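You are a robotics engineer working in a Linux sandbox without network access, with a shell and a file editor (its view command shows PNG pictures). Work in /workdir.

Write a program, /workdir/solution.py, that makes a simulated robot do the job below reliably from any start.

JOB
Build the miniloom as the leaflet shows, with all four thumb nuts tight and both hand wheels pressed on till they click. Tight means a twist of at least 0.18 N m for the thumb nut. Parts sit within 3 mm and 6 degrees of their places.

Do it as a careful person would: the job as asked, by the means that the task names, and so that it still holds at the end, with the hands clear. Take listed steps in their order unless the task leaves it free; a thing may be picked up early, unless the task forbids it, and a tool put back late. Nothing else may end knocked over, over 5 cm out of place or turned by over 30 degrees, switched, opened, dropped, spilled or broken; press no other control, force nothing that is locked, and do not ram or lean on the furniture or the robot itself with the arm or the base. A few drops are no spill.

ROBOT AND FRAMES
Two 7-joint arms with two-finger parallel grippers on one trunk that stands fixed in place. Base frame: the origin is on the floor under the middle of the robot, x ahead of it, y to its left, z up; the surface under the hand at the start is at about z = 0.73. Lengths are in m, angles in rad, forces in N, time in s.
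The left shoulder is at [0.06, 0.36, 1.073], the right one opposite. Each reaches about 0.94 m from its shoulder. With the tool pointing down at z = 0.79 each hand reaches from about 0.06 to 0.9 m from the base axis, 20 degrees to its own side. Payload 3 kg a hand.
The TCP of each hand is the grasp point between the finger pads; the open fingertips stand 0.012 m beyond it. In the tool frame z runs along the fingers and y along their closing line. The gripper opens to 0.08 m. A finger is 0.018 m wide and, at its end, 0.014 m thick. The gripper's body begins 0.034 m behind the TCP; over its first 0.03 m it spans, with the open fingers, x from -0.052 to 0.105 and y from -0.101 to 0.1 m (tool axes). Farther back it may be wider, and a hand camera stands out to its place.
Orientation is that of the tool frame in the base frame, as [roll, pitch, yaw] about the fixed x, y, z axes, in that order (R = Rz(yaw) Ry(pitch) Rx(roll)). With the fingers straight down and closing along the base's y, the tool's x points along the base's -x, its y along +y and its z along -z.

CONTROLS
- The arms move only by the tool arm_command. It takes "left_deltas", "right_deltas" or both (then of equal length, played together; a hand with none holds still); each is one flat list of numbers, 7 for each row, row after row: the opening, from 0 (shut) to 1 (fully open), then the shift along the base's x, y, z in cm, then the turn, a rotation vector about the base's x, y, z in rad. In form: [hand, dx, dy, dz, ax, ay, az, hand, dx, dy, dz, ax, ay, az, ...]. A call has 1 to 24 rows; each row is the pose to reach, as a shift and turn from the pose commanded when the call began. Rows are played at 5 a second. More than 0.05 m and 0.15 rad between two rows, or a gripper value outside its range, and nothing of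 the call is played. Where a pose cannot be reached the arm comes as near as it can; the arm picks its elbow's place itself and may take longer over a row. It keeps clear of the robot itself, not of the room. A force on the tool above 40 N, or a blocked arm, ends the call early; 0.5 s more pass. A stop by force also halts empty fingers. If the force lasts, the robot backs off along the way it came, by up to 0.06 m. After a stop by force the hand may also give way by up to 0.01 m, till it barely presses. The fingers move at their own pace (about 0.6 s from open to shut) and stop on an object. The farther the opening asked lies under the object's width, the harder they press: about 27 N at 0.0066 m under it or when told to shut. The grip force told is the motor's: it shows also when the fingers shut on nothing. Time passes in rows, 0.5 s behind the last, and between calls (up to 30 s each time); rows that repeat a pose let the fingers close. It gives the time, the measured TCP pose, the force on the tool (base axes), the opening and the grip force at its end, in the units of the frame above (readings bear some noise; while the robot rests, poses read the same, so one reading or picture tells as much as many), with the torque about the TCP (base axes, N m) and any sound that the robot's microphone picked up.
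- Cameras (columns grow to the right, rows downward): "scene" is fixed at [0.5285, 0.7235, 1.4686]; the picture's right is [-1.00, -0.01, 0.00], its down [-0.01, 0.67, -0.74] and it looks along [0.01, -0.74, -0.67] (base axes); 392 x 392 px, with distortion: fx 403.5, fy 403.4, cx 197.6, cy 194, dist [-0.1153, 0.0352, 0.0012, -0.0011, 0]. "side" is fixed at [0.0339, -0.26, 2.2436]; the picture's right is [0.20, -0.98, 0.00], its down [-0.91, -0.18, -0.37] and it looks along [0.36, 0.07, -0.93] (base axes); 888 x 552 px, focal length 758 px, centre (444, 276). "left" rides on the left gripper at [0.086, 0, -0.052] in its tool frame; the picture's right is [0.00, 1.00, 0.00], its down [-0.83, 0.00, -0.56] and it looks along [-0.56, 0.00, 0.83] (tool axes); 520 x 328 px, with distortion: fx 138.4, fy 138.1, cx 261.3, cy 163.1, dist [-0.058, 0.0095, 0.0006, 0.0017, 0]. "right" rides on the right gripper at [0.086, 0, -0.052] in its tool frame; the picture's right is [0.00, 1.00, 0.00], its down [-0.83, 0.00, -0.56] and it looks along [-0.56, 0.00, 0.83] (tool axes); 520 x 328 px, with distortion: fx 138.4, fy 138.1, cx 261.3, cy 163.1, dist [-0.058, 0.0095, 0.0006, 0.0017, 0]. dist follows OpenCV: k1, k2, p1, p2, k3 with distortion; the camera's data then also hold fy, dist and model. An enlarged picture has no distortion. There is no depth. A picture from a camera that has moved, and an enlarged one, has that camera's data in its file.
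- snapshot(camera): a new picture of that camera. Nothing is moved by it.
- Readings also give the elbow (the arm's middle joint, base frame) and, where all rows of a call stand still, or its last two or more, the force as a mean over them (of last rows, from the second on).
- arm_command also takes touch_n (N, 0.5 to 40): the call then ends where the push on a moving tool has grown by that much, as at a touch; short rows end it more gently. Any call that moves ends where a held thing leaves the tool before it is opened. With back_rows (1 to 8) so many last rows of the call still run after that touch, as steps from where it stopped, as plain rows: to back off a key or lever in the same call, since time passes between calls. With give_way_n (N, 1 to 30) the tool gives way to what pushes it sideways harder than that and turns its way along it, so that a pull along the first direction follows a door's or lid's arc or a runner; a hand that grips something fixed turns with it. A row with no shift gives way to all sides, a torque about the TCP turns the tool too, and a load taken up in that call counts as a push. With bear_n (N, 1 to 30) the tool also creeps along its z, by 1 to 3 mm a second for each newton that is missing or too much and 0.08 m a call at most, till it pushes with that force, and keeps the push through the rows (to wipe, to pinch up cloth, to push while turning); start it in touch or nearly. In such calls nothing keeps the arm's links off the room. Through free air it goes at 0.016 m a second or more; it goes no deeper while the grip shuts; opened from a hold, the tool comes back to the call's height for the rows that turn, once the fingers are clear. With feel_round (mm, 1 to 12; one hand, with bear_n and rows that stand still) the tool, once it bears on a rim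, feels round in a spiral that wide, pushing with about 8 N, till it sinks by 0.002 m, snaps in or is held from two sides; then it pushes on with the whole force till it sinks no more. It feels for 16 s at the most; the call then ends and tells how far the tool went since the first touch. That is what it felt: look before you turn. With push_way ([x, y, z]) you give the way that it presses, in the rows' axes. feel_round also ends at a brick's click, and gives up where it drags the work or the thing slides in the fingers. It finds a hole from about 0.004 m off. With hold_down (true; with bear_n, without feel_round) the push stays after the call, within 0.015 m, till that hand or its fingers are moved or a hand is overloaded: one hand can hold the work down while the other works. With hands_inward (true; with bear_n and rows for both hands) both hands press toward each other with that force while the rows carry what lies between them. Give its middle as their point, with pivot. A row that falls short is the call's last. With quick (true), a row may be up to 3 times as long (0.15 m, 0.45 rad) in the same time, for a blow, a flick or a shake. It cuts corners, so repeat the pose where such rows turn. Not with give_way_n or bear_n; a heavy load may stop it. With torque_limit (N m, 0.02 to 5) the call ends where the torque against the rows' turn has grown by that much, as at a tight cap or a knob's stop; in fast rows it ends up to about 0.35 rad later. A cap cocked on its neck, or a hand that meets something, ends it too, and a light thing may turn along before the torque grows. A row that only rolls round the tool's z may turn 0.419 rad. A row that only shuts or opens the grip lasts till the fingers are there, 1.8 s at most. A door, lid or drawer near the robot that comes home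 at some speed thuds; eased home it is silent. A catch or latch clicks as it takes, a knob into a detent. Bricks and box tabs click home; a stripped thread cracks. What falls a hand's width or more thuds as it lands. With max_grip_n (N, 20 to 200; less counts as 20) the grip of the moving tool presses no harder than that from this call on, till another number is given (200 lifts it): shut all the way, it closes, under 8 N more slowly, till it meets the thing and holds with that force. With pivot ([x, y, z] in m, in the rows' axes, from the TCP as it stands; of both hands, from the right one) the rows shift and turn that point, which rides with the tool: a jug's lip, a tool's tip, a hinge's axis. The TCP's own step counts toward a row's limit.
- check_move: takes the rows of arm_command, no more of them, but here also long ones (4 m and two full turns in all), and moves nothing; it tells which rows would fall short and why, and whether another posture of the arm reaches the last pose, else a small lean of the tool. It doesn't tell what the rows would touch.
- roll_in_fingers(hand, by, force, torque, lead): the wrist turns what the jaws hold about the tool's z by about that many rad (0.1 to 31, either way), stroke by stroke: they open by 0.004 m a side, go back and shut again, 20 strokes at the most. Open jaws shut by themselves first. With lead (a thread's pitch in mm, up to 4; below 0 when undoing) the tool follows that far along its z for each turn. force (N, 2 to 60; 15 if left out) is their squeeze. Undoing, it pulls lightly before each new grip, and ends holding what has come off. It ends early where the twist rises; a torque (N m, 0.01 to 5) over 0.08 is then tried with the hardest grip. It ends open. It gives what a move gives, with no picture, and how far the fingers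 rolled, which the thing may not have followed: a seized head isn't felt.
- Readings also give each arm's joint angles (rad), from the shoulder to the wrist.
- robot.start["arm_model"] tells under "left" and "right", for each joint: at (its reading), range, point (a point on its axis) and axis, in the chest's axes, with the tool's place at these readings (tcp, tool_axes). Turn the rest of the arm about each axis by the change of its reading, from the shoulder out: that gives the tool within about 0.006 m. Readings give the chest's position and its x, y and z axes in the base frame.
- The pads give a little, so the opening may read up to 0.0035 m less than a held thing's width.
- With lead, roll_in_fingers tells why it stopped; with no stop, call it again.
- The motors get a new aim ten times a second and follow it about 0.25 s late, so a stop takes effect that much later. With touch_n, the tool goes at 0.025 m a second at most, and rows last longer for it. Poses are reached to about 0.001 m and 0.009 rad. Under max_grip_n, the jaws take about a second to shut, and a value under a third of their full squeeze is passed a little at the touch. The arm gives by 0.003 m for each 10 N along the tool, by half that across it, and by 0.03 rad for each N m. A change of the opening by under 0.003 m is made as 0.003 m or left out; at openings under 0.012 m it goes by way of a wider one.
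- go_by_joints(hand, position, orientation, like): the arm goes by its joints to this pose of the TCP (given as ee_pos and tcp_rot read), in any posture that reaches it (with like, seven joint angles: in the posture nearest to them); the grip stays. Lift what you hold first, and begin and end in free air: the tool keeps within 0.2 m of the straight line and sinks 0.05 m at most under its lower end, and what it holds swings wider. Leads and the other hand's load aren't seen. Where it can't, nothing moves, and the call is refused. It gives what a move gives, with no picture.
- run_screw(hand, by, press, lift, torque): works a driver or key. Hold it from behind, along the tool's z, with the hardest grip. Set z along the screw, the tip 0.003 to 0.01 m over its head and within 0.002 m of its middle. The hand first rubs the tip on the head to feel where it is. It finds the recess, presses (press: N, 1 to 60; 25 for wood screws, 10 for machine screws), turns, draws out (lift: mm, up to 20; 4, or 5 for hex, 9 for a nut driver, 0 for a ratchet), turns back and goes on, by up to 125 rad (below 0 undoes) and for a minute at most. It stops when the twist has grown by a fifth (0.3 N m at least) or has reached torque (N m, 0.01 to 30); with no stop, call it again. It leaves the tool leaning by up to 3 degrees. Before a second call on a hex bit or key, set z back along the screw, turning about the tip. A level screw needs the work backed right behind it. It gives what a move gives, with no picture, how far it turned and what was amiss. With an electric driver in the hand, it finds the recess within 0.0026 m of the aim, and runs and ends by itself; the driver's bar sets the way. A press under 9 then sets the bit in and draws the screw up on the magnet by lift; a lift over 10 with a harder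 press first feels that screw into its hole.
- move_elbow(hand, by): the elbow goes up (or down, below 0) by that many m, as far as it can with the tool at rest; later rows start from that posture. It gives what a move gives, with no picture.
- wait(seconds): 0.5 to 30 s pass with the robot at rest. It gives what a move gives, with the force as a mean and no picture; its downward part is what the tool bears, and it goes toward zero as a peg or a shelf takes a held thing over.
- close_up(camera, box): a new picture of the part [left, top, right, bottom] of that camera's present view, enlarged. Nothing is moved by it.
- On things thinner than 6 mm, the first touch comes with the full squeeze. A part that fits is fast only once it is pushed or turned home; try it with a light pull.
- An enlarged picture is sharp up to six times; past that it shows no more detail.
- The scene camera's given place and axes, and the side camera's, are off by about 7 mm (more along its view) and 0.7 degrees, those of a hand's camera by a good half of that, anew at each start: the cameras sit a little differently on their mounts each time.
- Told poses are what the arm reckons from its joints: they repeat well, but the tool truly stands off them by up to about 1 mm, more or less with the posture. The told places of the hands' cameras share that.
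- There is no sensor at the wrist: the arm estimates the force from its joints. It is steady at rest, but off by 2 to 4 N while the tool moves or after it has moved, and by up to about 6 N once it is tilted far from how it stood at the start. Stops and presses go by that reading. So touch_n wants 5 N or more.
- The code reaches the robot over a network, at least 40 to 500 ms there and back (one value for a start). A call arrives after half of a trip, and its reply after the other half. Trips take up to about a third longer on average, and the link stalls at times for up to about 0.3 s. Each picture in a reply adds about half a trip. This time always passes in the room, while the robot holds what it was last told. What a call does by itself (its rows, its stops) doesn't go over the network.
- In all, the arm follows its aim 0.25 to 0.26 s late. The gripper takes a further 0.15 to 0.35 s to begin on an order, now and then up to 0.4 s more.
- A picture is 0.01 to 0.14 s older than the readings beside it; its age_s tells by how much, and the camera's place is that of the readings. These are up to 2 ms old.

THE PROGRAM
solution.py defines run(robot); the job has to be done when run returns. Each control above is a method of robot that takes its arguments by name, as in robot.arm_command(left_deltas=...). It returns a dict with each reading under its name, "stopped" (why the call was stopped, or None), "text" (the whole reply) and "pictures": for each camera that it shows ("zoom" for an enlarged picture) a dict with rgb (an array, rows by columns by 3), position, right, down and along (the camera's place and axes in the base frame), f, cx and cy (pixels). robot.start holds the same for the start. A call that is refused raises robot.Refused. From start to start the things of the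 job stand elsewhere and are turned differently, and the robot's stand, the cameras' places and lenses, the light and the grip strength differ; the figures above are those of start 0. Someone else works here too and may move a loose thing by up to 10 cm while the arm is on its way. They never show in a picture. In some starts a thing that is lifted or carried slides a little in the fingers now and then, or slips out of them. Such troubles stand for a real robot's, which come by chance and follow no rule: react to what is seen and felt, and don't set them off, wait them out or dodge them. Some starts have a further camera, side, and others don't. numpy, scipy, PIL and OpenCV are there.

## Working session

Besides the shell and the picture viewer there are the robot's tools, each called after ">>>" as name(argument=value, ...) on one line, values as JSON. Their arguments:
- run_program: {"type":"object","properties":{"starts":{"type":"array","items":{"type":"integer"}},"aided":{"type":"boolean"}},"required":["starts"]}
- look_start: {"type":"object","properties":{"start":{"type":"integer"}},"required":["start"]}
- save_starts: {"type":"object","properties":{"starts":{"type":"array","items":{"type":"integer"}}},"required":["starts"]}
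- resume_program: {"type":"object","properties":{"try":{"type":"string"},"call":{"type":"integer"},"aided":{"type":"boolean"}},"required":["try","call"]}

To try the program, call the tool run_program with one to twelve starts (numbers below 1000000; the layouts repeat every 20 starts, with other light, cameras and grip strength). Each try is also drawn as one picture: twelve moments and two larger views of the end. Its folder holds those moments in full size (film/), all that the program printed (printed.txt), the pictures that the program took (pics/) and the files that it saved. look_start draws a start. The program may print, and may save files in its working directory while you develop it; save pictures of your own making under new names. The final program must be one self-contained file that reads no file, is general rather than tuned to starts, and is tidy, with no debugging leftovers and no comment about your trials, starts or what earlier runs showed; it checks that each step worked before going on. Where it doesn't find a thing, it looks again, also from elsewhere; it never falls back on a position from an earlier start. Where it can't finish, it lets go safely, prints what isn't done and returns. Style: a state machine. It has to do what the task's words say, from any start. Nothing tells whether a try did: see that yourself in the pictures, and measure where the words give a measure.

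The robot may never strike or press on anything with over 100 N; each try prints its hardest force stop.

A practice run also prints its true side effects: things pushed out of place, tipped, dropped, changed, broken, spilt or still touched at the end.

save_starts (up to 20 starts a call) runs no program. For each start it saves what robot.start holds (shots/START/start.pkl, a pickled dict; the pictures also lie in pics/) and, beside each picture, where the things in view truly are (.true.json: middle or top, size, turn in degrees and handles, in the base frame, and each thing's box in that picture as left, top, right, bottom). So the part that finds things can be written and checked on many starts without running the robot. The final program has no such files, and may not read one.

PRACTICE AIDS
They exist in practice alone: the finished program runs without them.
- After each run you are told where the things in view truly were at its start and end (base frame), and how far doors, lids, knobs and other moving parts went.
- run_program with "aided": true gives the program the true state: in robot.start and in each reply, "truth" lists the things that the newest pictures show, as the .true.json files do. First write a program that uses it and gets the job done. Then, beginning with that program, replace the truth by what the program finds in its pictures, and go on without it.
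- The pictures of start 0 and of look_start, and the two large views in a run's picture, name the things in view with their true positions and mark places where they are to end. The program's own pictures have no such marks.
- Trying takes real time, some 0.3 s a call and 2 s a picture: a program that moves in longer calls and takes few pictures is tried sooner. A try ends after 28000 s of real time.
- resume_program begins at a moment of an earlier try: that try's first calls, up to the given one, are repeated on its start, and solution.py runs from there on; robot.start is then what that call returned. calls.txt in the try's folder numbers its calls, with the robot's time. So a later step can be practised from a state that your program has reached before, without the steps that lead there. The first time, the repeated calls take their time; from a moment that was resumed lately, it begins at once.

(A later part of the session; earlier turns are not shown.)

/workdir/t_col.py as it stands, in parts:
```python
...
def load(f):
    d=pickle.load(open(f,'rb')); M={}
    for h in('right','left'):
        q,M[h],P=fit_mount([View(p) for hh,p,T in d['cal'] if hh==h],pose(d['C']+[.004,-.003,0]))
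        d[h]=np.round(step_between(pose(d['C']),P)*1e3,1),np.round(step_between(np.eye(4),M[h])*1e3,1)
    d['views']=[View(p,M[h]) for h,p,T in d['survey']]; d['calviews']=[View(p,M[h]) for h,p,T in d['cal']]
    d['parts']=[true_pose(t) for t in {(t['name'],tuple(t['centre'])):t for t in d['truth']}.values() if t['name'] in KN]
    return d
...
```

>>> run_program(starts=[49,50,51,52,53,54,55,56,57,58,59,63], aided=true)

```text
start 49: the program ran to its end; ended at 1512 s after 627 calls; force stops 22, the hardest at 88 N; side effects: none; picture: runs/027_start49/film.png
truly, at the start (base frame, m): side frame middle [0.58, 0.095, 0.79], turned -90.0 degrees; keeper strip middle [0.591, 0.15, 0.735], turned -82.0 degrees; cross rail middle [0.544, 0.211, 0.736], turned -4.0 degrees; loom beam middle [0.636, 0.265, 0.743], turned -92.0 degrees; heddle block middle [0.389, 0.04, 0.76], turned -160.0 degrees; side frame middle [0.58, -0.265, 0.79], turned -90.0 degrees; keeper strip middle [0.641, -0.329, 0.735], turned -90.0 degrees; cross rail middle [0.604, -0.372, 0.736], turned 0.0 degrees; loom beam middle [0.475, -0.412, 0.743], turned -90.0 degrees; heddle block middle [0.433, -0.34, 0.76], turned -63.0 degrees; stretcher middle [0.58, 0.318, 0.747], turned 0.0 degrees; small heddle middle [0.58, -0.488, 0.773], turned 0.0 degrees; thumb nut middle [0.402, 0.151, 0.736], turned -167.0 degrees; thumb nut middle [0.36, 0.201, 0.736], turned -36.0 degrees; hand wheel middle [0.4, 0.29, 0.761], turned 90.0 degrees; thumb nut middle [0.454, -0.569, 0.736], turned 46.0 degrees
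truly, at the end (base frame, m): side frame middle [0.587, 0.024, 0.753], turned -90.0 degrees; keeper strip middle [0.591, 0.15, 0.735], turned -82.0 degrees; cross rail middle [0.544, 0.211, 0.736], turned -4.0 degrees; loom beam middle [0.636, 0.265, 0.743], turned -92.0 degrees; heddle block middle [0.389, 0.04, 0.76], turned -160.0 degrees; side frame middle [0.56, -0.192, 0.794], turned -90.0 degrees; keeper strip middle [0.641, -0.329, 0.735], turned -90.0 degrees; cross rail middle [0.604, -0.372, 0.736], turned 0.0 degrees; loom beam middle [0.475, -0.412, 0.743], turned -90.0 degrees; heddle block middle [0.433, -0.34, 0.76], turned -63.0 degrees; stretcher middle [0.58, 0.318, 0.747], turned 0.0 degrees; small heddle middle [0.58, -0.488, 0.773], turned 0.0 degrees; thumb nut middle [0.402, 0.151, 0.736], turned -167.0 degrees; thumb nut middle [0.36, 0.201, 0.736], turned -36.0 degrees; hand wheel middle [0.4, 0.29, 0.761], turned 90.0 degrees; thumb nut middle [0.454, -0.569, 0.736], turned 46.0 degrees
sight: let fall
lift: the frame is not in the fingers
grasp: the frame is not in the fingers
grasp: the frame is not in the fingers
grasp: the frame is not in the fingers
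grasp: the frame is not in the fingers
grasp: the frame is not in the fingers
grasp: the frame is not in the fingers
grasp: the frame is not in the fingers
grasp: the frame is not in the fingers
lift: the frame is not in the fingers
lift: the frame is not in the fingers
grasp: the frame is not in the fingers
grasp: the frame is not in the fingers
lift: the frame is not in the fingers
grasp: the frame is not in the fingers
grasp: the frame is not in the fingers
lift: the frame is not in the fingers
grasp: the frame is not in the fingers
lift: the frame is not in the fingers
grasp: the frame is not in the fingers
grasp: the frame is not in the fingers
grasp: the frame is not in the fingers
lift: the frame is not in the fingers
grasp: the frame is not in the fingers
not fitted: frame, stretcher, beam, beam, keeper, keeper, rail, rail, nut, nut, nut, nut, wheel, wheel, block, block, heddle

start 50: the program ran to its end; ended at 4186 s after 1768 calls; force stops 1, the hardest at 40 N; side effects: sl block0 on the floor; picture: runs/027_start50/film.png
truly, at the start (base frame, m): side frame middle [0.58, 0.145, 0.79], turned -90.0 degrees; keeper strip middle [0.583, 0.212, 0.735], turned -90.0 degrees; cross rail middle [0.615, 0.267, 0.736], turned 0.0 degrees; loom beam middle [0.552, 0.314, 0.743], turned -88.0 degrees; heddle block middle [0.379, -0.091, 0.76], turned 168.0 degrees; side frame middle [0.58, -0.215, 0.79], turned -90.0 degrees; keeper strip middle [0.675, -0.359, 0.735], turned -85.0 degrees; cross rail middle [0.536, -0.538, 0.736], turned 9.0 degrees; loom beam middle [0.577, -0.271, 0.743], turned -94.0 degrees; heddle block middle [0.367, 0.073, 0.76], turned -131.0 degrees; stretcher middle [0.58, 0.368, 0.747], turned 0.0 degrees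; small heddle middle [0.58, -0.438, 0.773], turned 0.0 degrees; thumb nut middle [0.41, 0.225, 0.736], turned 123.0 degrees; thumb nut middle [0.541, 0.407, 0.736], turned -115.0 degrees; hand wheel middle [0.4, 0.34, 0.761], turned 90.0 degrees; thumb nut middle [0.413, -0.174, 0.736], turned -177.0 degrees
truly, at the end (base frame, m): side frame middle [0.549, 0.059, 0.794], turned -90.0 degrees; keeper strip middle [0.548, 0.059, 0.821], turned -90.0 degrees; cross rail middle [0.442, -0.032, 0.832], turned -89.0 degrees; loom beam middle [0.614, -0.036, 0.795], turned 0.0 degrees; heddle block middle [0.312, 0.101, 0.008], turned -9.0 degrees; side frame middle [0.549, -0.121, 0.794], turned -90.0 degrees; keeper strip middle [0.55, -0.121, 0.821], turned -90.0 degrees; cross rail middle [0.657, -0.031, 0.832], turned -90.0 degrees; loom beam middle [0.484, -0.037, 0.795], turned 0.0 degrees; heddle block middle [0.548, 0.059, 0.847], turned -90.0 degrees; stretcher middle [0.549, -0.032, 0.775], turned -90.0 degrees; small heddle middle [0.661, -0.438, 0.772], turned 0.0 degrees; thumb nut middle [0.441, 0.058, 0.844], turned 62.0 degrees; thumb nut middle [0.441, -0.122, 0.844], turned -180.0 degrees; hand wheel middle [0.615, -0.14, 0.795], turned 0.0 degrees; thumb nut middle [0.657, -0.121, 0.844], turned -137.0 degrees
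sight: let fall
align: let fall
sight: let fall
sight: let fall
sight: let fall
align: let fall
grasp: the nut is not in the fingers
lay_down: the nut had to be laid down
lay_down: the nut had to be laid down
lay_down: the nut had to be laid down
lay_down: the nut had to be laid down
lay_down: the nut had to be laid down
lift: stopped in row 5 (right hand): the held thing left the tool; the commanded pose is now the measured one
lay_down: the nut had to be laid down
lay_down: the nut had to be laid down
lay_down: the nut had to be laid down
lay_down: the nut had to be laid down
lay_down: the nut had to be laid down
lay_down: the nut had to be laid down
lay_down: the nut had to be laid down
GIVE UP nut
grasp: the block is not in the fingers
not fitted: block, heddle

start 51: the program ran to its end; ended at 1338 s after 627 calls; force stops 10, the hardest at 59 N; side effects: none; picture: runs/027_start51/film.png
truly, at the start (base frame, m): side frame middle [0.68, 0.095, 0.79], turned -90.0 degrees; keeper strip middle [0.672, 0.148, 0.735], turned -88.0 degrees; cross rail middle [0.698, 0.194, 0.736], turned 0.0 degrees; loom beam middle [0.692, 0.267, 0.743], turned -88.0 degrees; heddle block middle [0.45, 0.378, 0.76], turned -12.0 degrees; side frame middle [0.68, -0.265, 0.79], turned -90.0 degrees; keeper strip middle [0.661, -0.311, 0.735], turned -94.0 degrees; cross rail middle [0.679, -0.357, 0.736], turned 0.0 degrees; loom beam middle [0.625, -0.4, 0.743], turned -90.0 degrees; heddle block middle [0.465, -0.179, 0.76], turned -48.0 degrees; stretcher middle [0.619, 0.359, 0.745], turned -159.0 degrees; small heddle middle [0.68, -0.488, 0.773], turned 0.0 degrees; thumb nut middle [0.479, -0.052, 0.736], turned 163.0 degrees; thumb nut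 middle [0.51, 0.21, 0.736], turned 45.0 degrees; hand wheel middle [0.5, 0.29, 0.761], turned 90.0 degrees; thumb nut middle [0.485, 0.041, 0.736], turned 14.0 degrees
truly, at the end (base frame, m): side frame middle [0.7, 0.024, 0.754], turned -90.0 degrees; keeper strip middle [0.672, 0.148, 0.735], turned -88.0 degrees; cross rail middle [0.698, 0.194, 0.736], turned 0.0 degrees; loom beam middle [0.692, 0.267, 0.743], turned -88.0 degrees; heddle block middle [0.45, 0.378, 0.76], turned -12.0 degrees; side frame middle [0.658, -0.189, 0.794], turned -90.0 degrees; keeper strip middle [0.661, -0.311, 0.735], turned -94.0 degrees; cross rail middle [0.679, -0.357, 0.736], turned 0.0 degrees; loom beam middle [0.625, -0.4, 0.743], turned -90.0 degrees; heddle block middle [0.465, -0.179, 0.76], turned -48.0 degrees; stretcher middle [0.619, 0.359, 0.745], turned -159.0 degrees; small heddle middle [0.68, -0.488, 0.773], turned 0.0 degrees; thumb nut middle [0.479, -0.052, 0.736], turned 163.0 degrees; thumb nut middle [0.51, 0.21, 0.736], turned 45.0 degrees; hand wheel middle [0.5, 0.29, 0.761], turned 90.0 degrees; thumb nut middle [0.485, 0.041, 0.736], turned 14.0 degrees
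sight: let fall
grasp: the frame is not in the fingers
grasp: the frame is not in the fingers
grasp: the frame is not in the fingers
grasp: the frame is not in the fingers
grasp: the frame is not in the fingers
grasp: the frame is not in the fingers
grasp: the frame is not in the fingers
grasp: the frame is not in the fingers
grasp: the frame is not in the fingers
grasp: the frame is not in the fingers
grasp: the frame is not in the fingers
grasp: the frame is not in the fingers
grasp: the frame is not in the fingers
grasp: the frame is not in the fingers
grasp: the frame is not in the fingers
grasp: the frame is not in the fingers
grasp: the frame is not in the fingers
grasp: the frame is not in the fingers
grasp: the frame is not in the fingers
grasp: the frame is not in the fingers
grasp: the frame is not in the fingers
grasp: the frame is not in the fingers
grasp: the frame is not in the fingers
grasp: the frame is not in the fingers
not fitted: frame, stretcher, beam, beam, keeper, keeper, rail, rail, nut, nut, nut, nut, wheel, wheel, block, block, heddle

start 52: the program ran to its end; ended at 1728 s after 846 calls; force stops 0; side effects: none; picture: runs/027_start52/film.png
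truly, at the start (base frame, m): side frame middle [0.58, 0.095, 0.79], turned -90.0 degrees; keeper strip middle [0.559, 0.06, 0.735], turned 91.0 degrees; cross rail middle [0.613, 0.17, 0.736], turned -2.0 degrees; loom beam middle [0.602, 0.26, 0.743], turned -86.0 degrees; heddle block middle [0.378, -0.124, 0.76], turned -59.0 degrees; side frame middle [0.58, -0.265, 0.79], turned -90.0 degrees; keeper strip middle [0.477, -0.323, 0.735], turned -86.0 degrees; cross rail middle [0.601, -0.376, 0.736], turned -3.0 degrees; loom beam middle [0.572, -0.431, 0.743], turned -92.0 degrees; heddle block middle [0.446, -0.627, 0.76], turned -92.0 degrees; stretcher middle [0.58, 0.318, 0.747], turned 0.0 degrees; small heddle middle [0.58, -0.488, 0.773], turned 0.0 degrees; thumb nut middle [0.389, 0.341, 0.736], turned 172.0 degrees; thumb nut middle [0.407, 0.214, 0.736], turned -112.0 degrees; hand wheel middle [0.4, 0.29, 0.761], turned 90.0 degrees; thumb nut middle [0.594, -0.571, 0.736], turned 2.0 degrees
truly, at the end (base frame, m): side frame middle [0.555, -0.172, 0.794], turned -91.0 degrees; keeper strip middle [0.557, 0.008, 0.821], turned 89.0 degrees; cross rail middle [0.448, -0.081, 0.832], turned -91.0 degrees; loom beam middle [0.491, -0.087, 0.795], turned 0.0 degrees; heddle block middle [0.557, 0.008, 0.847], turned -91.0 degrees; side frame middle [0.557, 0.008, 0.794], turned -91.0 degrees; keeper strip middle [0.555, -0.172, 0.821], turned -91.0 degrees; cross rail middle [0.664, -0.083, 0.832], turned 89.0 degrees; loom beam middle [0.621, -0.088, 0.795], turned 179.0 degrees; heddle block middle [0.555, -0.172, 0.847], turned -91.0 degrees; stretcher middle [0.556, -0.082, 0.775], turned -91.0 degrees; small heddle middle [0.556, -0.081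, 0.841], turned 89.0 degrees; thumb nut middle [0.665, 0.006, 0.844], turned 165.0 degrees; thumb nut middle [0.449, 0.009, 0.844], turned 102.0 degrees; hand wheel middle [0.49, -0.19, 0.795], turned 0.0 degrees; thumb nut middle [0.447, -0.171, 0.844], turned 27.0 degrees
align: let fall
sight: let fall
align: let fall
sight: let fall
The miniloom is built.

start 53: the program ran to its end; ended at 2334 s after 1039 calls; force stops 0; side effects: none; picture: runs/027_start53/film.png
truly, at the start (base frame, m): side frame middle [0.58, 0.145, 0.79], turned -90.0 degrees; keeper strip middle [0.562, 0.204, 0.735], turned -87.0 degrees; cross rail middle [0.577, 0.251, 0.736], turned 0.0 degrees; loom beam middle [0.643, 0.304, 0.743], turned -95.0 degrees; heddle block middle [0.473, 0.108, 0.76], turned 80.0 degrees; side frame middle [0.58, -0.215, 0.79], turned -90.0 degrees; keeper strip middle [0.609, -0.269, 0.735], turned -94.0 degrees; cross rail middle [0.597, -0.322, 0.736], turned 2.0 degrees; loom beam middle [0.565, -0.384, 0.743], turned -91.0 degrees; heddle block middle [0.383, -0.122, 0.76], turned -178.0 degrees; stretcher middle [0.568, 0.424, 0.745], turned -164.0 degrees; small heddle middle [0.58, -0.438, 0.773], turned 0.0 degrees; thumb nut middle [0.419, 0.249, 0.736], turned 15.0 degrees; thumb nut middle [0.377, 0.068, 0.736], turned -65.0 degrees; hand wheel middle [0.4, 0.34, 0.761], turned 90.0 degrees; thumb nut middle [0.398, -0.357, 0.736], turned -17.0 degrees
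truly, at the end (base frame, m): side frame middle [0.557, 0.074, 0.794], turned -92.0 degrees; keeper strip middle [0.556, 0.074, 0.821], turned -92.0 degrees; cross rail middle [0.446, -0.013, 0.832], turned -92.0 degrees; loom beam middle [0.489, -0.019, 0.795], turned -2.0 degrees; heddle block middle [0.473, 0.108, 0.76], turned 80.0 degrees; side frame middle [0.551, -0.106, 0.794], turned -92.0 degrees; keeper strip middle [0.552, -0.105, 0.821], turned 88.0 degrees; cross rail middle [0.662, -0.019, 0.832], turned -91.0 degrees; loom beam middle [0.619, -0.023, 0.795], turned -2.0 degrees; heddle block middle [0.383, -0.122, 0.76], turned -178.0 degrees; stretcher middle [0.554, -0.016, 0.775], turned 88.0 degrees; small heddle middle [0.661, -0.439, 0.772], turned 0.0 degrees; thumb nut middle [0.449, 0.077, 0.844], turned -75.0 degrees; thumb nut middle [0.665, 0.071, 0.844], turned 168.0 degrees; hand wheel middle [0.384, 0.327, 0.751], turned 0.0 degrees; thumb nut middle [0.443, -0.102, 0.844], turned -34.0 degrees
sight: let fall
sight: let fall
sight: let fall
sight: let fall
sight: let fall
grasp: the nut is not in the fingers
lay_down: the nut had to be laid down
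sight: let fall
lay_down: the wheel had to be laid down
insert: the wheel does not go in
insert: the wheel does not go in
set_down: something is in the way of the wheel
set_down: something is in the way of the wheel
set_down: something is in the way of the wheel
not fitted: wheel, block, block, heddle

start 54: the program ran to its end; ended at 2079 s after 1086 calls; force stops 0; side effects: sl wheel0 on the floor; picture: runs/027_start54/film.png
truly, at the start (base frame, m): side frame middle [0.58, 0.095, 0.79], turned -90.0 degrees; keeper strip middle [0.64, 0.147, 0.735], turned 97.0 degrees; cross rail middle [0.564, 0.207, 0.736], turned 1.0 degrees; loom beam middle [0.546, 0.271, 0.743], turned -100.0 degrees; heddle block middle [0.424, 0.209, 0.76], turned 121.0 degrees; side frame middle [0.58, -0.265, 0.79], turned -90.0 degrees; keeper strip middle [0.566, -0.553, 0.735], turned 97.0 degrees; cross rail middle [0.7, -0.36, 0.736], turned 12.0 degrees; loom beam middle [0.576, -0.437, 0.743], turned -90.0 degrees; heddle block middle [0.429, -0.411, 0.76], turned 163.0 degrees; stretcher middle [0.495, 0.337, 0.745], turned 4.0 degrees; small heddle middle [0.58, -0.488, 0.773], turned 0.0 degrees; thumb nut middle [0.374, -0.037, 0.736], turned -151.0 degrees; thumb nut middle [0.361, 0.33, 0.736], turned 111.0 degrees; hand wheel middle [0.4, 0.29, 0.761], turned 90.0 degrees; thumb nut middle [0.417, -0.323, 0.736], turned 57.0 degrees
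truly, at the end (base frame, m): side frame middle [0.556, 0.006, 0.794], turned -90.0 degrees; keeper strip middle [0.556, 0.007, 0.821], turned -90.0 degrees; cross rail middle [0.664, -0.083, 0.832], turned -90.0 degrees; loom beam middle [0.491, -0.089, 0.795], turned 0.0 degrees; heddle block middle [0.557, 0.007, 0.847], turned -90.0 degrees; side frame middle [0.556, -0.174, 0.794], turned -90.0 degrees; keeper strip middle [0.556, -0.173, 0.821], turned -90.0 degrees; cross rail middle [0.448, -0.084, 0.832], turned 90.0 degrees; loom beam middle [0.621, -0.09, 0.795], turned 0.0 degrees; heddle block middle [0.556, -0.173, 0.847], turned 90.0 degrees; stretcher middle [0.556, -0.084, 0.775], turned -90.0 degrees; small heddle middle [0.557, -0.086, 0.841], turned 90.0 degrees; thumb nut middle [0.664, 0.007, 0.844], turned -100.0 degrees; thumb nut middle [0.664, -0.173, 0.844], turned 38.0 degrees; hand wheel middle [-1.228, -0.639, 0.021], turned -25.0 degrees; thumb nut middle [0.448, -0.173, 0.844], turned 116.0 degrees
sight: let fall
sight: let fall
sight: let fall
sight: let fall
GIVE UP wheel
sight: let fall
lay_down: the block had to be laid down
sight: let fall
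a thumb nut did not prove tight

start 55: the program ran to its end; ended at 2004 s after 959 calls; force stops 1, the hardest at 40 N; side effects: none; picture: runs/027_start55/film.png
truly, at the start (base frame, m): side frame middle [0.48, 0.195, 0.79], turned -90.0 degrees; keeper strip middle [0.5, 0.25, 0.735], turned -90.0 degrees; cross rail middle [0.441, 0.293, 0.736], turned -2.0 degrees; loom beam middle [0.452, 0.369, 0.743], turned -83.0 degrees; heddle block middle [0.307, 0.269, 0.76], turned 169.0 degrees; side frame middle [0.48, -0.165, 0.79], turned -90.0 degrees; keeper strip middle [0.496, -0.211, 0.735], turned -89.0 degrees; cross rail middle [0.506, -0.469, 0.736], turned -165.0 degrees; loom beam middle [0.476, -0.332, 0.743], turned -89.0 degrees; heddle block middle [0.481, -0.27, 0.76], turned -109.0 degrees; stretcher middle [0.496, 0.461, 0.745], turned -177.0 degrees; small heddle middle [0.48, -0.388, 0.773], turned 0.0 degrees; thumb nut middle [0.348, 0.453, 0.736], turned -116.0 degrees; thumb nut middle [0.283, 0.119, 0.736], turned -90.0 degrees; hand wheel middle [0.3, 0.39, 0.761], turned 90.0 degrees; thumb nut middle [0.343, -0.431, 0.736], turned -90.0 degrees
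truly, at the end (base frame, m): side frame middle [0.452, 0.11, 0.794], turned -89.0 degrees; keeper strip middle [0.453, 0.11, 0.821], turned -89.0 degrees; cross rail middle [0.346, 0.018, 0.832], turned -89.0 degrees; loom beam middle [0.39, 0.011, 0.795], turned 1.0 degrees; heddle block middle [0.453, 0.108, 0.848], turned 91.0 degrees; side frame middle [0.456, -0.07, 0.794], turned -89.0 degrees; keeper strip middle [0.455, -0.07, 0.821], turned -89.0 degrees; cross rail middle [0.562, 0.022, 0.832], turned -89.0 degrees; loom beam middle [0.519, 0.014, 0.795], turned 1.0 degrees; heddle block middle [0.453, -0.163, 0.754], turned 4.0 degrees; stretcher middle [0.454, 0.019, 0.775], turned -89.0 degrees; small heddle middle [0.456, 0.021, 0.836], turned 92.0 degrees; thumb nut middle [0.348, -0.072, 0.844], turned 65.0 degrees; thumb nut middle [0.56, 0.112, 0.844], turned -87.0 degrees; hand wheel middle [0.391, -0.092, 0.795], turned -179.0 degrees; thumb nut middle [0.564, -0.069, 0.844], turned 34.0 degrees
align: let fall
sight: let fall
align: let fall
align: let fall
sight: let fall
The miniloom is built.

start 56: the program ran to its end; ended at 1971 s after 1104 calls; force stops 0; side effects: none; picture: runs/027_start56/film.png
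truly, at the start (base frame, m): side frame middle [0.63, 0.095, 0.79], turned -90.0 degrees; keeper strip middle [0.634, 0.147, 0.735], turned -89.0 degrees; cross rail middle [0.618, 0.191, 0.736], turned 2.0 degrees; loom beam middle [0.659, 0.269, 0.743], turned -92.0 degrees; heddle block middle [0.524, 0.252, 0.76], turned -19.0 degrees; side frame middle [0.63, -0.265, 0.79], turned -90.0 degrees; keeper strip middle [0.657, -0.311, 0.735], turned -91.0 degrees; cross rail middle [0.542, -0.579, 0.736], turned 10.0 degrees; loom beam middle [0.732, -0.395, 0.743], turned -77.0 degrees; heddle block middle [0.414, -0.191, 0.76], turned -142.0 degrees; stretcher middle [0.63, 0.318, 0.747], turned 0.0 degrees; small heddle middle [0.63, -0.488, 0.773], turned 0.0 degrees; thumb nut middle [0.434, 0.23, 0.736], turned 140.0 degrees; thumb nut middle [0.43, -0.04, 0.736], turned -142.0 degrees; hand wheel middle [0.45, 0.29, 0.761], turned 90.0 degrees; thumb nut middle [0.522, -0.389, 0.736], turned -128.0 degrees
truly, at the end (base frame, m): side frame middle [0.605, 0.005, 0.794], turned -90.0 degrees; keeper strip middle [0.634, 0.147, 0.735], turned -89.0 degrees; cross rail middle [0.618, 0.191, 0.736], turned 2.0 degrees; loom beam middle [0.54, -0.09, 0.795], turned 0.0 degrees; heddle block middle [0.524, 0.252, 0.76], turned -19.0 degrees; side frame middle [0.605, -0.175, 0.794], turned -90.0 degrees; keeper strip middle [0.657, -0.311, 0.735], turned -91.0 degrees; cross rail middle [0.542, -0.579, 0.736], turned 10.0 degrees; loom beam middle [0.67, -0.091, 0.795], turned 0.0 degrees; heddle block middle [0.414, -0.191, 0.76], turned -142.0 degrees; stretcher middle [0.605, -0.084, 0.775], turned -90.0 degrees; small heddle middle [0.63, -0.488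, 0.773], turned 0.0 degrees; thumb nut middle [0.434, 0.23, 0.736], turned 140.0 degrees; thumb nut middle [0.43, -0.04, 0.736], turned -142.0 degrees; hand wheel middle [0.45, 0.29, 0.761], turned 90.0 degrees; thumb nut middle [0.522, -0.389, 0.736], turned -128.0 degrees
sight: let fall
not fitted: keeper, keeper, rail, rail, nut, nut, nut, nut, wheel, wheel, block, block, heddle

start 57: the program ran to its end; ended at 2324 s after 1148 calls; force stops 0; side effects: none; picture: runs/027_start57/film.png
truly, at the start (base frame, m): side frame middle [0.58, 0.145, 0.79], turned -90.0 degrees; keeper strip middle [0.548, 0.18, 0.735], turned -90.0 degrees; cross rail middle [0.382, 0.01, 0.736], turned 97.0 degrees; loom beam middle [0.685, 0.281, 0.743], turned -88.0 degrees; heddle block middle [0.576, 0.231, 0.76], turned -48.0 degrees; side frame middle [0.58, -0.215, 0.79], turned -90.0 degrees; keeper strip middle [0.521, -0.537, 0.735], turned -86.0 degrees; cross rail middle [0.616, -0.27, 0.736], turned 5.0 degrees; loom beam middle [0.568, -0.394, 0.743], turned -84.0 degrees; heddle block middle [0.475, -0.325, 0.76], turned 119.0 degrees; stretcher middle [0.558, 0.411, 0.745], turned -20.0 degrees; small heddle middle [0.58, -0.438, 0.773], turned 0.0 degrees; thumb nut middle [0.47, 0.311, 0.736], turned -18.0 degrees; thumb nut middle [0.375, 0.181, 0.736], turned -164.0 degrees; hand wheel middle [0.4, 0.34, 0.761], turned 90.0 degrees; thumb nut middle [0.371, -0.133, 0.736], turned 2.0 degrees
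truly, at the end (base frame, m): side frame middle [0.547, 0.06, 0.794], turned -88.0 degrees; keeper strip middle [0.548, 0.06, 0.821], turned -88.0 degrees; cross rail middle [0.659, -0.025, 0.832], turned 92.0 degrees; loom beam middle [0.486, -0.038, 0.795], turned 3.0 degrees; heddle block middle [0.548, 0.06, 0.847], turned 92.0 degrees; side frame middle [0.555, -0.119, 0.794], turned -88.0 degrees; keeper strip middle [0.555, -0.12, 0.821], turned -88.0 degrees; cross rail middle [0.444, -0.034, 0.832], turned 92.0 degrees; loom beam middle [0.616, -0.033, 0.795], turned 2.0 degrees; heddle block middle [0.555, -0.12, 0.847], turned 93.0 degrees; stretcher middle [0.551, -0.029, 0.775], turned -88.0 degrees; small heddle middle [0.552, -0.033, 0.841], turned 92.0 degrees; thumb nut middle [0.655, 0.065, 0.844], turned -54.0 degrees; thumb nut middle [0.44, 0.056, 0.844], turned -172.0 degrees; hand wheel middle [0.522, 0.033, 0.773], turned -61.0 degrees; thumb nut middle [0.663, -0.115, 0.844], turned 25.0 degrees
sight: let fall
sight: let fall
sight: let fall
align: let fall
sight: let fall
GIVE UP wheel
sight: let fall
sight: let fall
The miniloom is built.

start 58: the program ran to its end; ended at 2135 s after 1116 calls; force stops 0; side effects: none; picture: runs/027_start58/film.png
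truly, at the start (base frame, m): side frame middle [0.68, 0.145, 0.79], turned -90.0 degrees; keeper strip middle [0.707, 0.204, 0.735], turned -92.0 degrees; cross rail middle [0.718, 0.11, 0.736], turned -179.0 degrees; loom beam middle [0.617, 0.261, 0.743], turned -84.0 degrees; heddle block middle [0.47, -0.048, 0.76], turned 155.0 degrees; side frame middle [0.68, -0.215, 0.79], turned -90.0 degrees; keeper strip middle [0.656, -0.276, 0.735], turned -88.0 degrees; cross rail middle [0.68, -0.318, 0.736], turned 0.0 degrees; loom beam middle [0.659, -0.366, 0.743], turned -92.0 degrees; heddle block middle [0.597, -0.58, 0.76], turned 76.0 degrees; stretcher middle [0.699, 0.412, 0.745], turned -5.0 degrees; small heddle middle [0.68, -0.438, 0.773], turned 0.0 degrees; thumb nut middle [0.479, 0.081, 0.736], turned 47.0 degrees; thumb nut middle [0.623, 0.33, 0.736], turned -48.0 degrees; hand wheel middle [0.5, 0.34, 0.761], turned 90.0 degrees; thumb nut middle [0.679, -0.494, 0.736], turned 144.0 degrees
truly, at the end (base frame, m): side frame middle [0.654, -0.121, 0.794], turned -90.0 degrees; keeper strip middle [0.655, 0.058, 0.821], turned -90.0 degrees; cross rail middle [0.763, -0.033, 0.832], turned -90.0 degrees; loom beam middle [0.719, -0.026, 0.795], turned 180.0 degrees; heddle block middle [0.655, 0.058, 0.847], turned 90.0 degrees; side frame middle [0.655, 0.058, 0.794], turned -90.0 degrees; keeper strip middle [0.654, -0.122, 0.821], turned -90.0 degrees; cross rail middle [0.546, -0.031, 0.832], turned -90.0 degrees; loom beam middle [0.59, -0.037, 0.795], turned 0.0 degrees; heddle block middle [0.655, -0.122, 0.847], turned 90.0 degrees; stretcher middle [0.655, -0.032, 0.775], turned 90.0 degrees; small heddle middle [0.655, -0.035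, 0.841], turned 90.0 degrees; thumb nut middle [0.763, 0.058, 0.844], turned 66.0 degrees; thumb nut middle [0.547, 0.059, 0.844], turned 26.0 degrees; hand wheel middle [0.625, -0.086, 0.76], turned -122.0 degrees; thumb nut middle [0.762, -0.122, 0.844], turned 157.0 degrees
sight: let fall
sight: let fall
lay_down: the stretcher had to be laid down
sight: let fall
sight: let fall
lay_down: the keeper had to be laid down
sight: let fall
lay_down: the rail had to be laid down
lay_down: the rail had to be laid down
sight: let fall
sight: let fall
GIVE UP wheel
sight: let fall
align: let fall
The miniloom is built.

start 59: the program ran to its end; ended at 1788 s after 915 calls; force stops 0; side effects: none; picture: runs/027_start59/film.png
truly, at the start (base frame, m): side frame middle [0.63, 0.145, 0.79], turned -90.0 degrees; keeper strip middle [0.637, 0.221, 0.735], turned -89.0 degrees; cross rail middle [0.586, 0.268, 0.736], turned 0.0 degrees; loom beam middle [0.66, 0.316, 0.743], turned -93.0 degrees; heddle block middle [0.504, 0.108, 0.76], turned 101.0 degrees; side frame middle [0.63, -0.215, 0.79], turned -90.0 degrees; keeper strip middle [0.583, -0.263, 0.735], turned -90.0 degrees; cross rail middle [0.65, -0.32, 0.736], turned 0.0 degrees; loom beam middle [0.619, -0.377, 0.743], turned -83.0 degrees; heddle block middle [0.406, -0.223, 0.76], turned -127.0 degrees; stretcher middle [0.602, 0.409, 0.745], turned 18.0 degrees; small heddle middle [0.63, -0.438, 0.773], turned 0.0 degrees; thumb nut middle [0.512, 0.324, 0.736], turned 34.0 degrees; thumb nut middle [0.401, 0.137, 0.736], turned -15.0 degrees; hand wheel middle [0.45, 0.34, 0.761], turned 90.0 degrees; thumb nut middle [0.476, -0.548, 0.736], turned -50.0 degrees
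truly, at the end (base frame, m): side frame middle [0.601, 0.052, 0.794], turned -90.0 degrees; keeper strip middle [0.601, 0.052, 0.821], turned -90.0 degrees; cross rail middle [0.71, -0.038, 0.832], turned -90.0 degrees; loom beam middle [0.536, -0.044, 0.795], turned 0.0 degrees; heddle block middle [0.601, 0.052, 0.847], turned 90.0 degrees; side frame middle [0.602, -0.128, 0.794], turned -90.0 degrees; keeper strip middle [0.603, -0.128, 0.821], turned -90.0 degrees; cross rail middle [0.494, -0.039, 0.832], turned 90.0 degrees; loom beam middle [0.667, -0.043, 0.795], turned 0.0 degrees; heddle block middle [0.602, -0.128, 0.847], turned 90.0 degrees; stretcher middle [0.602, -0.038, 0.775], turned 90.0 degrees; small heddle middle [0.601, -0.04, 0.841], turned -90.0 degrees; thumb nut middle [0.709, 0.052, 0.844], turned -48.0 degrees; thumb nut middle [0.493, 0.051, 0.844], turned 46.0 degrees; hand wheel middle [0.667, -0.146, 0.795], turned 0.0 degrees; thumb nut middle [0.494, -0.128, 0.844], turned -94.0 degrees
align: let fall
sight: let fall
sight: let fall
sight: let fall
sight: let fall
The miniloom is built.

start 63: the program ran to its end; ended at 2022 s after 1080 calls; force stops 0; side effects: pressed on wallx+ with the arm or base; picture: runs/027_start63/film.png
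truly, at the start (base frame, m): side frame middle [0.43, 0.245, 0.79], turned -90.0 degrees; keeper strip middle [0.423, 0.294, 0.735], turned -88.0 degrees; cross rail middle [0.42, 0.349, 0.736], turned 2.0 degrees; loom beam middle [0.524, 0.418, 0.743], turned -87.0 degrees; heddle block middle [0.229, 0.077, 0.76], turned -54.0 degrees; side frame middle [0.43, -0.115, 0.79], turned -90.0 degrees; keeper strip middle [0.389, -0.168, 0.735], turned -91.0 degrees; cross rail middle [0.383, -0.217, 0.736], turned -7.0 degrees; loom beam middle [0.524, -0.287, 0.743], turned -90.0 degrees; heddle block middle [0.245, -0.237, 0.76], turned -139.0 degrees; stretcher middle [0.43, 0.468, 0.747], turned 0.0 degrees; small heddle middle [0.43, -0.338, 0.773], turned 0.0 degrees; thumb nut middle [0.226, 0.2, 0.736], turned 171.0 degrees; thumb nut middle [0.26, 0.314, 0.736], turned 122.0 degrees; hand wheel middle [0.25, 0.44, 0.761], turned 90.0 degrees; thumb nut middle [0.326, -0.284, 0.736], turned 105.0 degrees
truly, at the end (base frame, m): side frame middle [0.403, -0.024, 0.794], turned 90.0 degrees; keeper strip middle [0.403, 0.155, 0.821], turned 90.0 degrees; cross rail middle [0.512, 0.065, 0.832], turned 90.0 degrees; loom beam middle [0.339, 0.059, 0.795], turned 0.0 degrees; heddle block middle [0.404, 0.155, 0.847], turned -90.0 degrees; side frame middle [0.404, 0.155, 0.794], turned -90.0 degrees; keeper strip middle [0.404, -0.024, 0.821], turned 90.0 degrees; cross rail middle [0.296, 0.066, 0.832], turned 90.0 degrees; loom beam middle [0.468, 0.058, 0.795], turned 0.0 degrees; heddle block middle [0.404, -0.024, 0.847], turned -90.0 degrees; stretcher middle [0.403, 0.065, 0.775], turned -90.0 degrees; small heddle middle [0.404, 0.068, 0.841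], turned 90.0 degrees; thumb nut middle [0.296, 0.156, 0.844], turned -174.0 degrees; thumb nut middle [0.295, -0.024, 0.844], turned -94.0 degrees; hand wheel middle [0.339, -0.044, 0.795], turned 0.0 degrees; thumb nut middle [0.512, 0.155, 0.844], turned 159.0 degrees
d in row 4 (right hand): the arm was blocked (forearm on something outside); the commanded pose is now the measured one
approach: stopped in row 4 (right hand): the arm was blocked; the commanded pose is now the measured one
approach: stopped in row 4 (right hand): the arm was blocked (forearm on something outside); the commanded pose is now the measured one
approach: stopped in row 4 (right hand): the arm was blocked (forearm on something outside); the commanded pose is now the measured one
approach: stopped in row 4 (right hand): the arm was blocked; the commanded pose is now the measured one
approach: stopped in row 4 (right hand): the arm was blocked (forearm on something outside); the commanded pose is now the measured one
approach: stopped in row 4 (right hand): the arm was blocked (forearm on something outside); the commanded pose is now the measured one
approach: stopped in row 4 (right hand): the arm was blocked; the commanded pose is now the measured one
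approach: stopped in row 4 (right hand): the arm was blocked; the commanded pose is now the measured one
approach: stopped in row 5 (right hand): the arm was blocked; the commanded pose is now the measured one
approach: stopped in row 4 (right hand): the arm was blocked (forearm on something outside); the commanded pose is now the measured one
approach: stopped in row 4 (right hand): the arm was blocked (forearm on something outside); the commanded pose is now the measured one
approach: stopped in row 4 (right hand): the arm was blocked (forearm on something outside); the commanded pose is now the measured one
approach: stopped in row 4 (right hand): the arm was blocked (forearm on something outside); the commanded pose is now the measured one
approach: stopped in row 4 (right hand): the arm was blocked (forearm on something outside); the commanded pose is now the measured one
approach: stopped in row 4 (right hand): the arm was blocked (forearm on something outside); the commanded pose is now the measured one
approach: stopped in row 4 (right hand): the arm was blocked; the commanded pose is now the measured one
approach: stopped in row 4 (right hand): the arm was blocked (forearm on something outside); the commanded pose is now the measured one
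GIVE UP wheel
approach: stopped in row 4 (right hand): the arm was blocked (forearm on something outside); the commanded pose is now the measured one
sight: let fall
grasp: the hand touched something over the block
sight: let fall
The miniloom is built.
```

```bash
cd /workdir; n=$(grep -n "approach == .* keeper" runs/027_start56/log.txt | head -1 | cut -d: -f1); sed -n "$((n-3)),$((n+22))p" runs/027_start56/log.txt | cut -c1-170; n=$(grep -n "blocked" runs/027_start63/log.txt | head -1 | cut -d: -f1); sed -n "$((n-4)),$((n+12))p" runs/027_start63/log.txt | cut -c1-220
```

```text
   loom [0.9, 0.78] 439 [-0.3, -0.1, 0.2, -0.3, 0.3, -4.7]
   locate beam [0.75, 0.91, 0.37] [0.2, -0.7, -0.0, 0.0, 0.0, -5.7]
186 t381 r415 plan 
186 t381 r415 approach == left keeper mid -30 pitch 0 cost 1.8 from [29.0, 232.0, -15.0] to [0.0, 90.0, 71.0] 
192 t394 r423 inspect  q [0.1, 0.7, 0.2, 1.8, -0.2, 0.7, -2.6]
   locate keeper [0.96, 0.99, 0.91] [0.2, -0.2, 0.1, -0.0, 0.0, -0.5]
193 t394 r424 plan 
193 t394 r424 search 
   cand wheel False [0.79, 0.81, 0.78] [450.0, 294.0, 761.0] [-0.0, 0.0, 1.0]
   MISSING [] 0
203 t415 r441 plan 
203 t415 r441 approach == left keeper mid -30 pitch 0 cost 1.8 from [29.0, 232.0, -15.0] to [0.0, 90.0, 71.0] 
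207 t421 r444 inspect  q [0.5, 0.6, -0.1, 1.9, 0.1, 0.7, -2.9]
   locate keeper [0.97, 0.99, 0.91] [-0.0, 0.2, 0.1, -0.0, -0.0, 0.3]
208 t421 r445 plan 
208 t421 r445 search 
   cand wheel False [0.77, 0.79, 0.78] [451.0, 294.0, 761.0] [-0.0, 0.0, 1.0]
   MISSING [] 0
219 t442 r464 plan 
219 t442 r464 approach == left keeper mid -30 pitch 0 cost 1.8 from [29.0, 232.0, -15.0] to [0.0, 90.0, 71.0] 
223 t448 r468 inspect  q [0.5, 0.6, -0.1, 1.9, 0.1, 0.7, -2.9]
   locate keeper [0.96, 0.98, 0.91] [-0.0, -0.0, 0.0, -0.0, -0.0, -0.1]
224 t448 r469 plan 
224 t448 r469 search 
   cand wheel False [0.78, 0.79, 0.78] [451.0, 294.0, 760.0] [-0.0, -0.0, 1.0]
   MISSING [] 0
   loom [0.76, 0.66] 431 [0.3, 0.9, 0.2, -0.4, 1.7, -9.6]
823 t1595 r3047 plan 
823 t1595 r3047 approach == right wheel mid -5 pitch -34 cost 3.2 from [-154.0, -391.0, 11.0] to [64.0, -107.0, 46.0] 
   check: right hand would fall short: row 5 (row 5: the arm would meet the robot's body; short by 0.042 m and 0.0 rad; another posture of the arm reaches the last pose)
   stop: stopped in row 6 (right hand): the arm was blocked (forearm on something outside); the commanded pose is now t
829 t1604 r3054 recover  q [-1.3, 1.1, 1.5, 2.7, -1.1, 0.6, -0.4]
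   stop: stopped in row 3 (right hand): the arm was blocked; the commanded pose is now the measured one
830 t1606 r3055 plan 
830 t1606 r3055 approach == right wheel mid -5 pitch -34 cost 3.2 from [-154.0, -391.0, 11.0] to [64.0, -107.0, 46.0] 
   check: right hand would fall short: row 4 (row 4: the arm would meet the robot's body; short by 0.042 m and 0.0 rad; another posture of the arm reaches the last pose)
   stop: stopped in row 4 (right hand): the arm was blocked (forearm on something outside); the commanded pose is now t
834 t1610 r3058 recover  q [-1.4, 1.1, 1.6, 2.7, -0.9, 0.6, -0.5]
834 t1610 r3058 plan 
834 t1610 r3058 approach == right wheel mid -5 pitch -34 cost 3.2 from [-154.0, -391.0, 11.0] to [64.0, -107.0, 46.0] 
   check: right hand would fall short: row 4 (row 4: the arm would meet the robot's body; short by 0.042 m and 0.0 rad; another posture of the arm reaches the last pose)
   stop: stopped in row 4 (right hand): the arm was blocked; the commanded pose is now the measured one
838 t1614 r3061 recover  q [-1.4, 1.1, 1.6, 2.7, -0.9, 0.7, -0.6]
```

```bash
cd /workdir && sed -n '823,832p' runs/027_start63/calls.txt | cut -c1-200; grep -n "approach == .* wheel" -A3 runs/027_start63/log.txt | head -14 | cut -c1-200; grep -n "GIVE UP" -B3 -A8 runs/027_start63/log.txt | cut -c1-200; python - <<'E'
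import pickle,numpy as np
s=pickle.load(open('shots/3/start.pkl','rb')); m=s['arm_model']['right']
print(m if not isinstance(m,dict) else {k:v for k,v in m.items()})
E
```

```text
823 1601.4 s check_move
824 1601.5 s check_move
825 1604.5 s arm_command
826 1606.5 s arm_command
827 1606.8 s check_move
828 1607.0 s check_move
829 1607.1 s check_move
830 1610.0 s arm_command
831 1610.2 s check_move
832 1610.4 s check_move
494:771 t1512 r2810 approach == right wheel mid -6 pitch -30 cost 1.4 from [-155.0, 379.0, 11.0] to [-69.0, -107.0, 46.0] 
495-   check: right hand would fall short: row 3, 5 (row 3: the arm would meet the other arm; short by 0.059 m and 0.087 rad; no clear posture reaches the last pose from here; it does with the tool tu
496-   check: right hand would fall short: row 4 (row 4: the arm would meet the robot's body; short by 0.029 m and 0.0 rad; no clear posture reaches the last pose from here; it does with the tool turn
497-778 t1525 r2820 plan 
498:778 t1525 r2820 approach == right wheel mid -5 pitch -37 cost 1.5 from [-155.0, 379.0, 11.0] to [-69.0, -107.0, 46.0] 
499-   check: right hand would fall short: row 4 (row 4: the arm would meet the robot's body; short by 0.041 m and 0.0 rad; no clear posture reaches the last pose from here; it does with the tool turn
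500-   check: right hand would fall short: row 4 (row 4: the arm would meet the robot's body; short by 0.042 m and 0.0 rad; no clear posture reaches the last pose from here; it does with the tool turn
501-783 t1528 r2823 plan 
502:783 t1528 r2823 approach == right wheel mid -6 pitch -29 cost 1.7 from [-155.0, 379.0, 11.0] to [-69.0, -107.0, 46.0] 
503-   check: right hand would fall short: row 2, 3, 4 (row 2: the arm would meet the other arm; short by 0.035 m and 0.017 rad; no clear posture reaches the last pose from here; it does with the tool
504-   check: right hand would fall short: row 2, 3, 4 (row 2: the arm would meet the other arm; short by 0.037 m and 0.0 rad; no clear posture reaches the last pose from here; it does with the tool t
505-787 t1530 r2825 plan 
506:787 t1530 r2825 approach == right wheel mid -6 pitch -29 cost 1.8 from [-155.0, 379.0, 11.0] to [-69.0, -107.0, 46.0] 
507-792 t1536 r2829 inspect  q [0.8, 1.2, 0.7, 1.3, -0.6, 0.5, -0.1]
618-   check: right hand would fall short: row 4 (row 4: the arm would meet the robot's body; short by 0.04 m and 0.0 rad; another posture of the arm reaches the last pose)
619-   stop: stopped in row 4 (right hand): the arm was blocked (forearm on something outside); the commanded pose is now t
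620-902 t1664 r3104 finish 
621:   GIVE UP wheel
622-902 t1664 r3104 plan 
623-902 t1664 r3104 approach == left block mid 0 pitch 0 cost 0.6 from [-162.0, -302.0, -11.0] to [1.0, 91.0, 76.0] 
624-   stop: stopped in row 4 (right hand): the arm was blocked (forearm on something outside); the commanded pose is now t
625-903 t1666 r3105 recover  q [-1.5, 0.9, 1.7, 2.6, -0.3, 0.9, -1.0]
626-903 t1666 r3105 plan 
627-903 t1666 r3105 approach == left block mid 0 pitch 0 cost 0.6 from [-162.0, -302.0, -11.0] to [1.0, 91.0, 76.0] 
628-911 t1688 r3118 inspect  q [1.1, 0.5, 0.1, 1.9, -0.1, 0.7, -2.7]
629-   locate block [0.95, 0.98, 0.9] [0.5, 0.3, -0.3, 0.0, 0.0, 21.9]
{'at': [0.10926, -0.148, 0.08744, 2.37696, 0.01641, 0.91193, 0.1878], 'range': [[-2.86234, 2.86234], [-1.72788, 1.72788], [-2.86234, 2.86234], [0.10472, 3.03687], [-2.86234, 2.86234], [-0.57596, 3.12414], [-3.64774, 2.07694]], 'point': [[0.06, -0.36, 0.0], [0.06, -0.36, 0.0], [0.0137, -0.3651, 0.3125], [0.0937, -0.3491, 0.3247], [0.4415, -0.2823, 0.1549], [0.4415, -0.2823, 0.1549], [0.528, -0.266, 0.0479]], 'axis': [[0.0, 0.0, 1.0], [-0.1091, 0.994, 0.0], [-0.1466, -0.0161, 0.9891], [-0.1946, 0.9808, -0.0129], [0.7772, 0.1461, -0.6121], [-0.1847, 0.9828, 0.0001], [0.0002, 0.0001, -1.0]], 'slides': [False, False, False, False, False, False, False], 'tcp': [0.528, -0.266, -0.0521], 'tool_axes': [[-1.0, 0.0021, -0.0002], [0.0021, 1.0, 0.0001], [0.0002, 0.0001, -1.0]]}
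```

```bash
cd /workdir && sed -n '507,532p' runs/027_start63/log.txt | grep -E "^[0-9]" | cut -c1-170; for s in runs/027*; do a=$(grep -E "^[0-9]" $s/log.txt | tail -1 | cut -d' ' -f1); b=$(tail -1 $s/calls.txt | cut -d' ' -f1); echo -n "${s: -2}: refused $((a-b)) of $(grep -c go_by $s/calls.txt); "; done; echo; grep -ho " [a-z]* .*q \[.*" runs/027*/log.txt | python -c "
import sys,re,ast
for l in sys.stdin:
    q=ast.literal_eval(l[l.rindex('q [')+2:]); import math
    if abs(math.sin(q[1])*math.sin(q[2]))>.5: print(l.split()[0],q)
" | sort | uniq -c | sort -rn | head -24
```

```text
792 t1536 r2829 inspect  q [0.8, 1.2, 0.7, 1.3, -0.6, 0.5, -0.1]
794 t1536 r2832 grasp 
797 t1545 r2837 lift 
798 t1547 r2840 carry 
798 t1547 r2840 sight short -466.1 err [-90.4, 1.1, -35.3, 7.0, 171.9, 19.6] F [-0.9, -1.5, -0.7] w 41.0
803 t1556 r2853 brace short 33.4 err [-4.3, 0.0, 0.4, -4.1, -4.2, -12.0] F [-2.7, -0.7, 0.1] w 41.0
808 t1572 r2904 align short 33.4 err [-4.3, 0.0, 0.4, -4.1, -4.2, -12.0] F [-2.7, -0.7, 0.1] w 41.0
810 t1574 r2919 insert short 17.9 err [0.4, -0.0, 0.9, -2.4, 2.8, -3.8] F [-1.8, -0.4, -0.7] w 41.0 q [-0.9, 1.1, 1.1, 2.6, -1.9, 0.4, 0.2]
812 t1578 r2943 press short -1.9 err [-0.2, 0.0, 0.0, 4.6, 0.2, 7.7] F [-1.6, -0.4, 1.1] w 41.0
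818 t1587 r3011 release short -4.1 err [-0.3, 0.0, -0.1, 1.6, 0.2, 5.7] F [-0.8, 3.1, 0.9] w 41.0
822 t1595 r3046 check 
823 t1595 r3047 plan 
823 t1595 r3047 approach == right wheel mid -5 pitch -34 cost 3.2 from [-154.0, -391.0, 11.0] to [64.0, -107.0, 46.0] 
829 t1604 r3054 recover  q [-1.3, 1.1, 1.5, 2.7, -1.1, 0.6, -0.4]
830 t1606 r3055 plan 
830 t1606 r3055 approach == right wheel mid -5 pitch -34 cost 3.2 from [-154.0, -391.0, 11.0] to [64.0, -107.0, 46.0] 
49: refused -3 of 56; 50: refused -2 of 111; 51: refused -3 of 68; 52: refused -1 of 29; 53: refused -4 of 41; 54: refused -1 of 43; 55: refused -2 of 36; 56: refused -3 of 135; 57: refused -1 of 43; 58: refused -1 of 38; 59: refused -2 of 27; 63: refused 2 of 51; 
      3 recover [-1.4, 1.0, 1.6, 2.7, -0.7, 0.7, -0.7]
      2 recover [-1.5, 1.0, 1.7, 2.6, -0.3, 0.9, -1.0]
      2 recover [-1.4, 1.1, 1.6, 2.7, -0.9, 0.7, -0.6]
      1 recover [-1.5, 1.0, 1.7, 2.6, -0.5, 0.8, -0.9]
      1 recover [-1.5, 1.0, 1.7, 2.6, -0.4, 0.9, -0.9]
      1 recover [-1.5, 1.0, 1.7, 2.6, -0.4, 0.8, -0.9]
      1 recover [-1.5, 0.9, 1.7, 2.6, -0.4, 0.9, -1.0]
      1 recover [-1.5, 0.9, 1.7, 2.6, -0.4, 0.8, -0.9]
      1 recover [-1.5, 0.9, 1.7, 2.6, -0.3, 0.9, -1.0]
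      1 recover [-1.4, 1.1, 1.6, 2.7, -0.9, 0.6, -0.5]
      1 recover [-1.4, 1.1, 1.6, 2.7, -0.8, 0.7, -0.6]
      1 recover [-1.4, 1.0, 1.7, 2.7, -0.6, 0.7, -0.8]
      1 recover [-1.4, 1.0, 1.7, 2.7, -0.5, 0.8, -0.8]
      1 recover [-1.4, 1.0, 1.6, 2.7, -0.7, 0.6, -0.7]
      1 recover [-1.3, 1.1, 1.5, 2.7, -1.1, 0.6, -0.4]
      1 recover [-0.7, 1.0, 1.6, 2.6, -1.2, 1.1, 0.2]
      1 inspect [0.8, 1.2, 0.7, 1.3, -0.6, 0.5, -0.1]
      1 inspect [0.5, 1.2, 1.0, 1.5, -1.1, 1.1, 1.3]
      1 inspect [-1.6, 1.2, 1.2, 2.5, -2.6, 0.8, -1.6]
      1 insert [-0.9, 1.1, 1.1, 2.6, -1.9, 0.4, 0.2]
```

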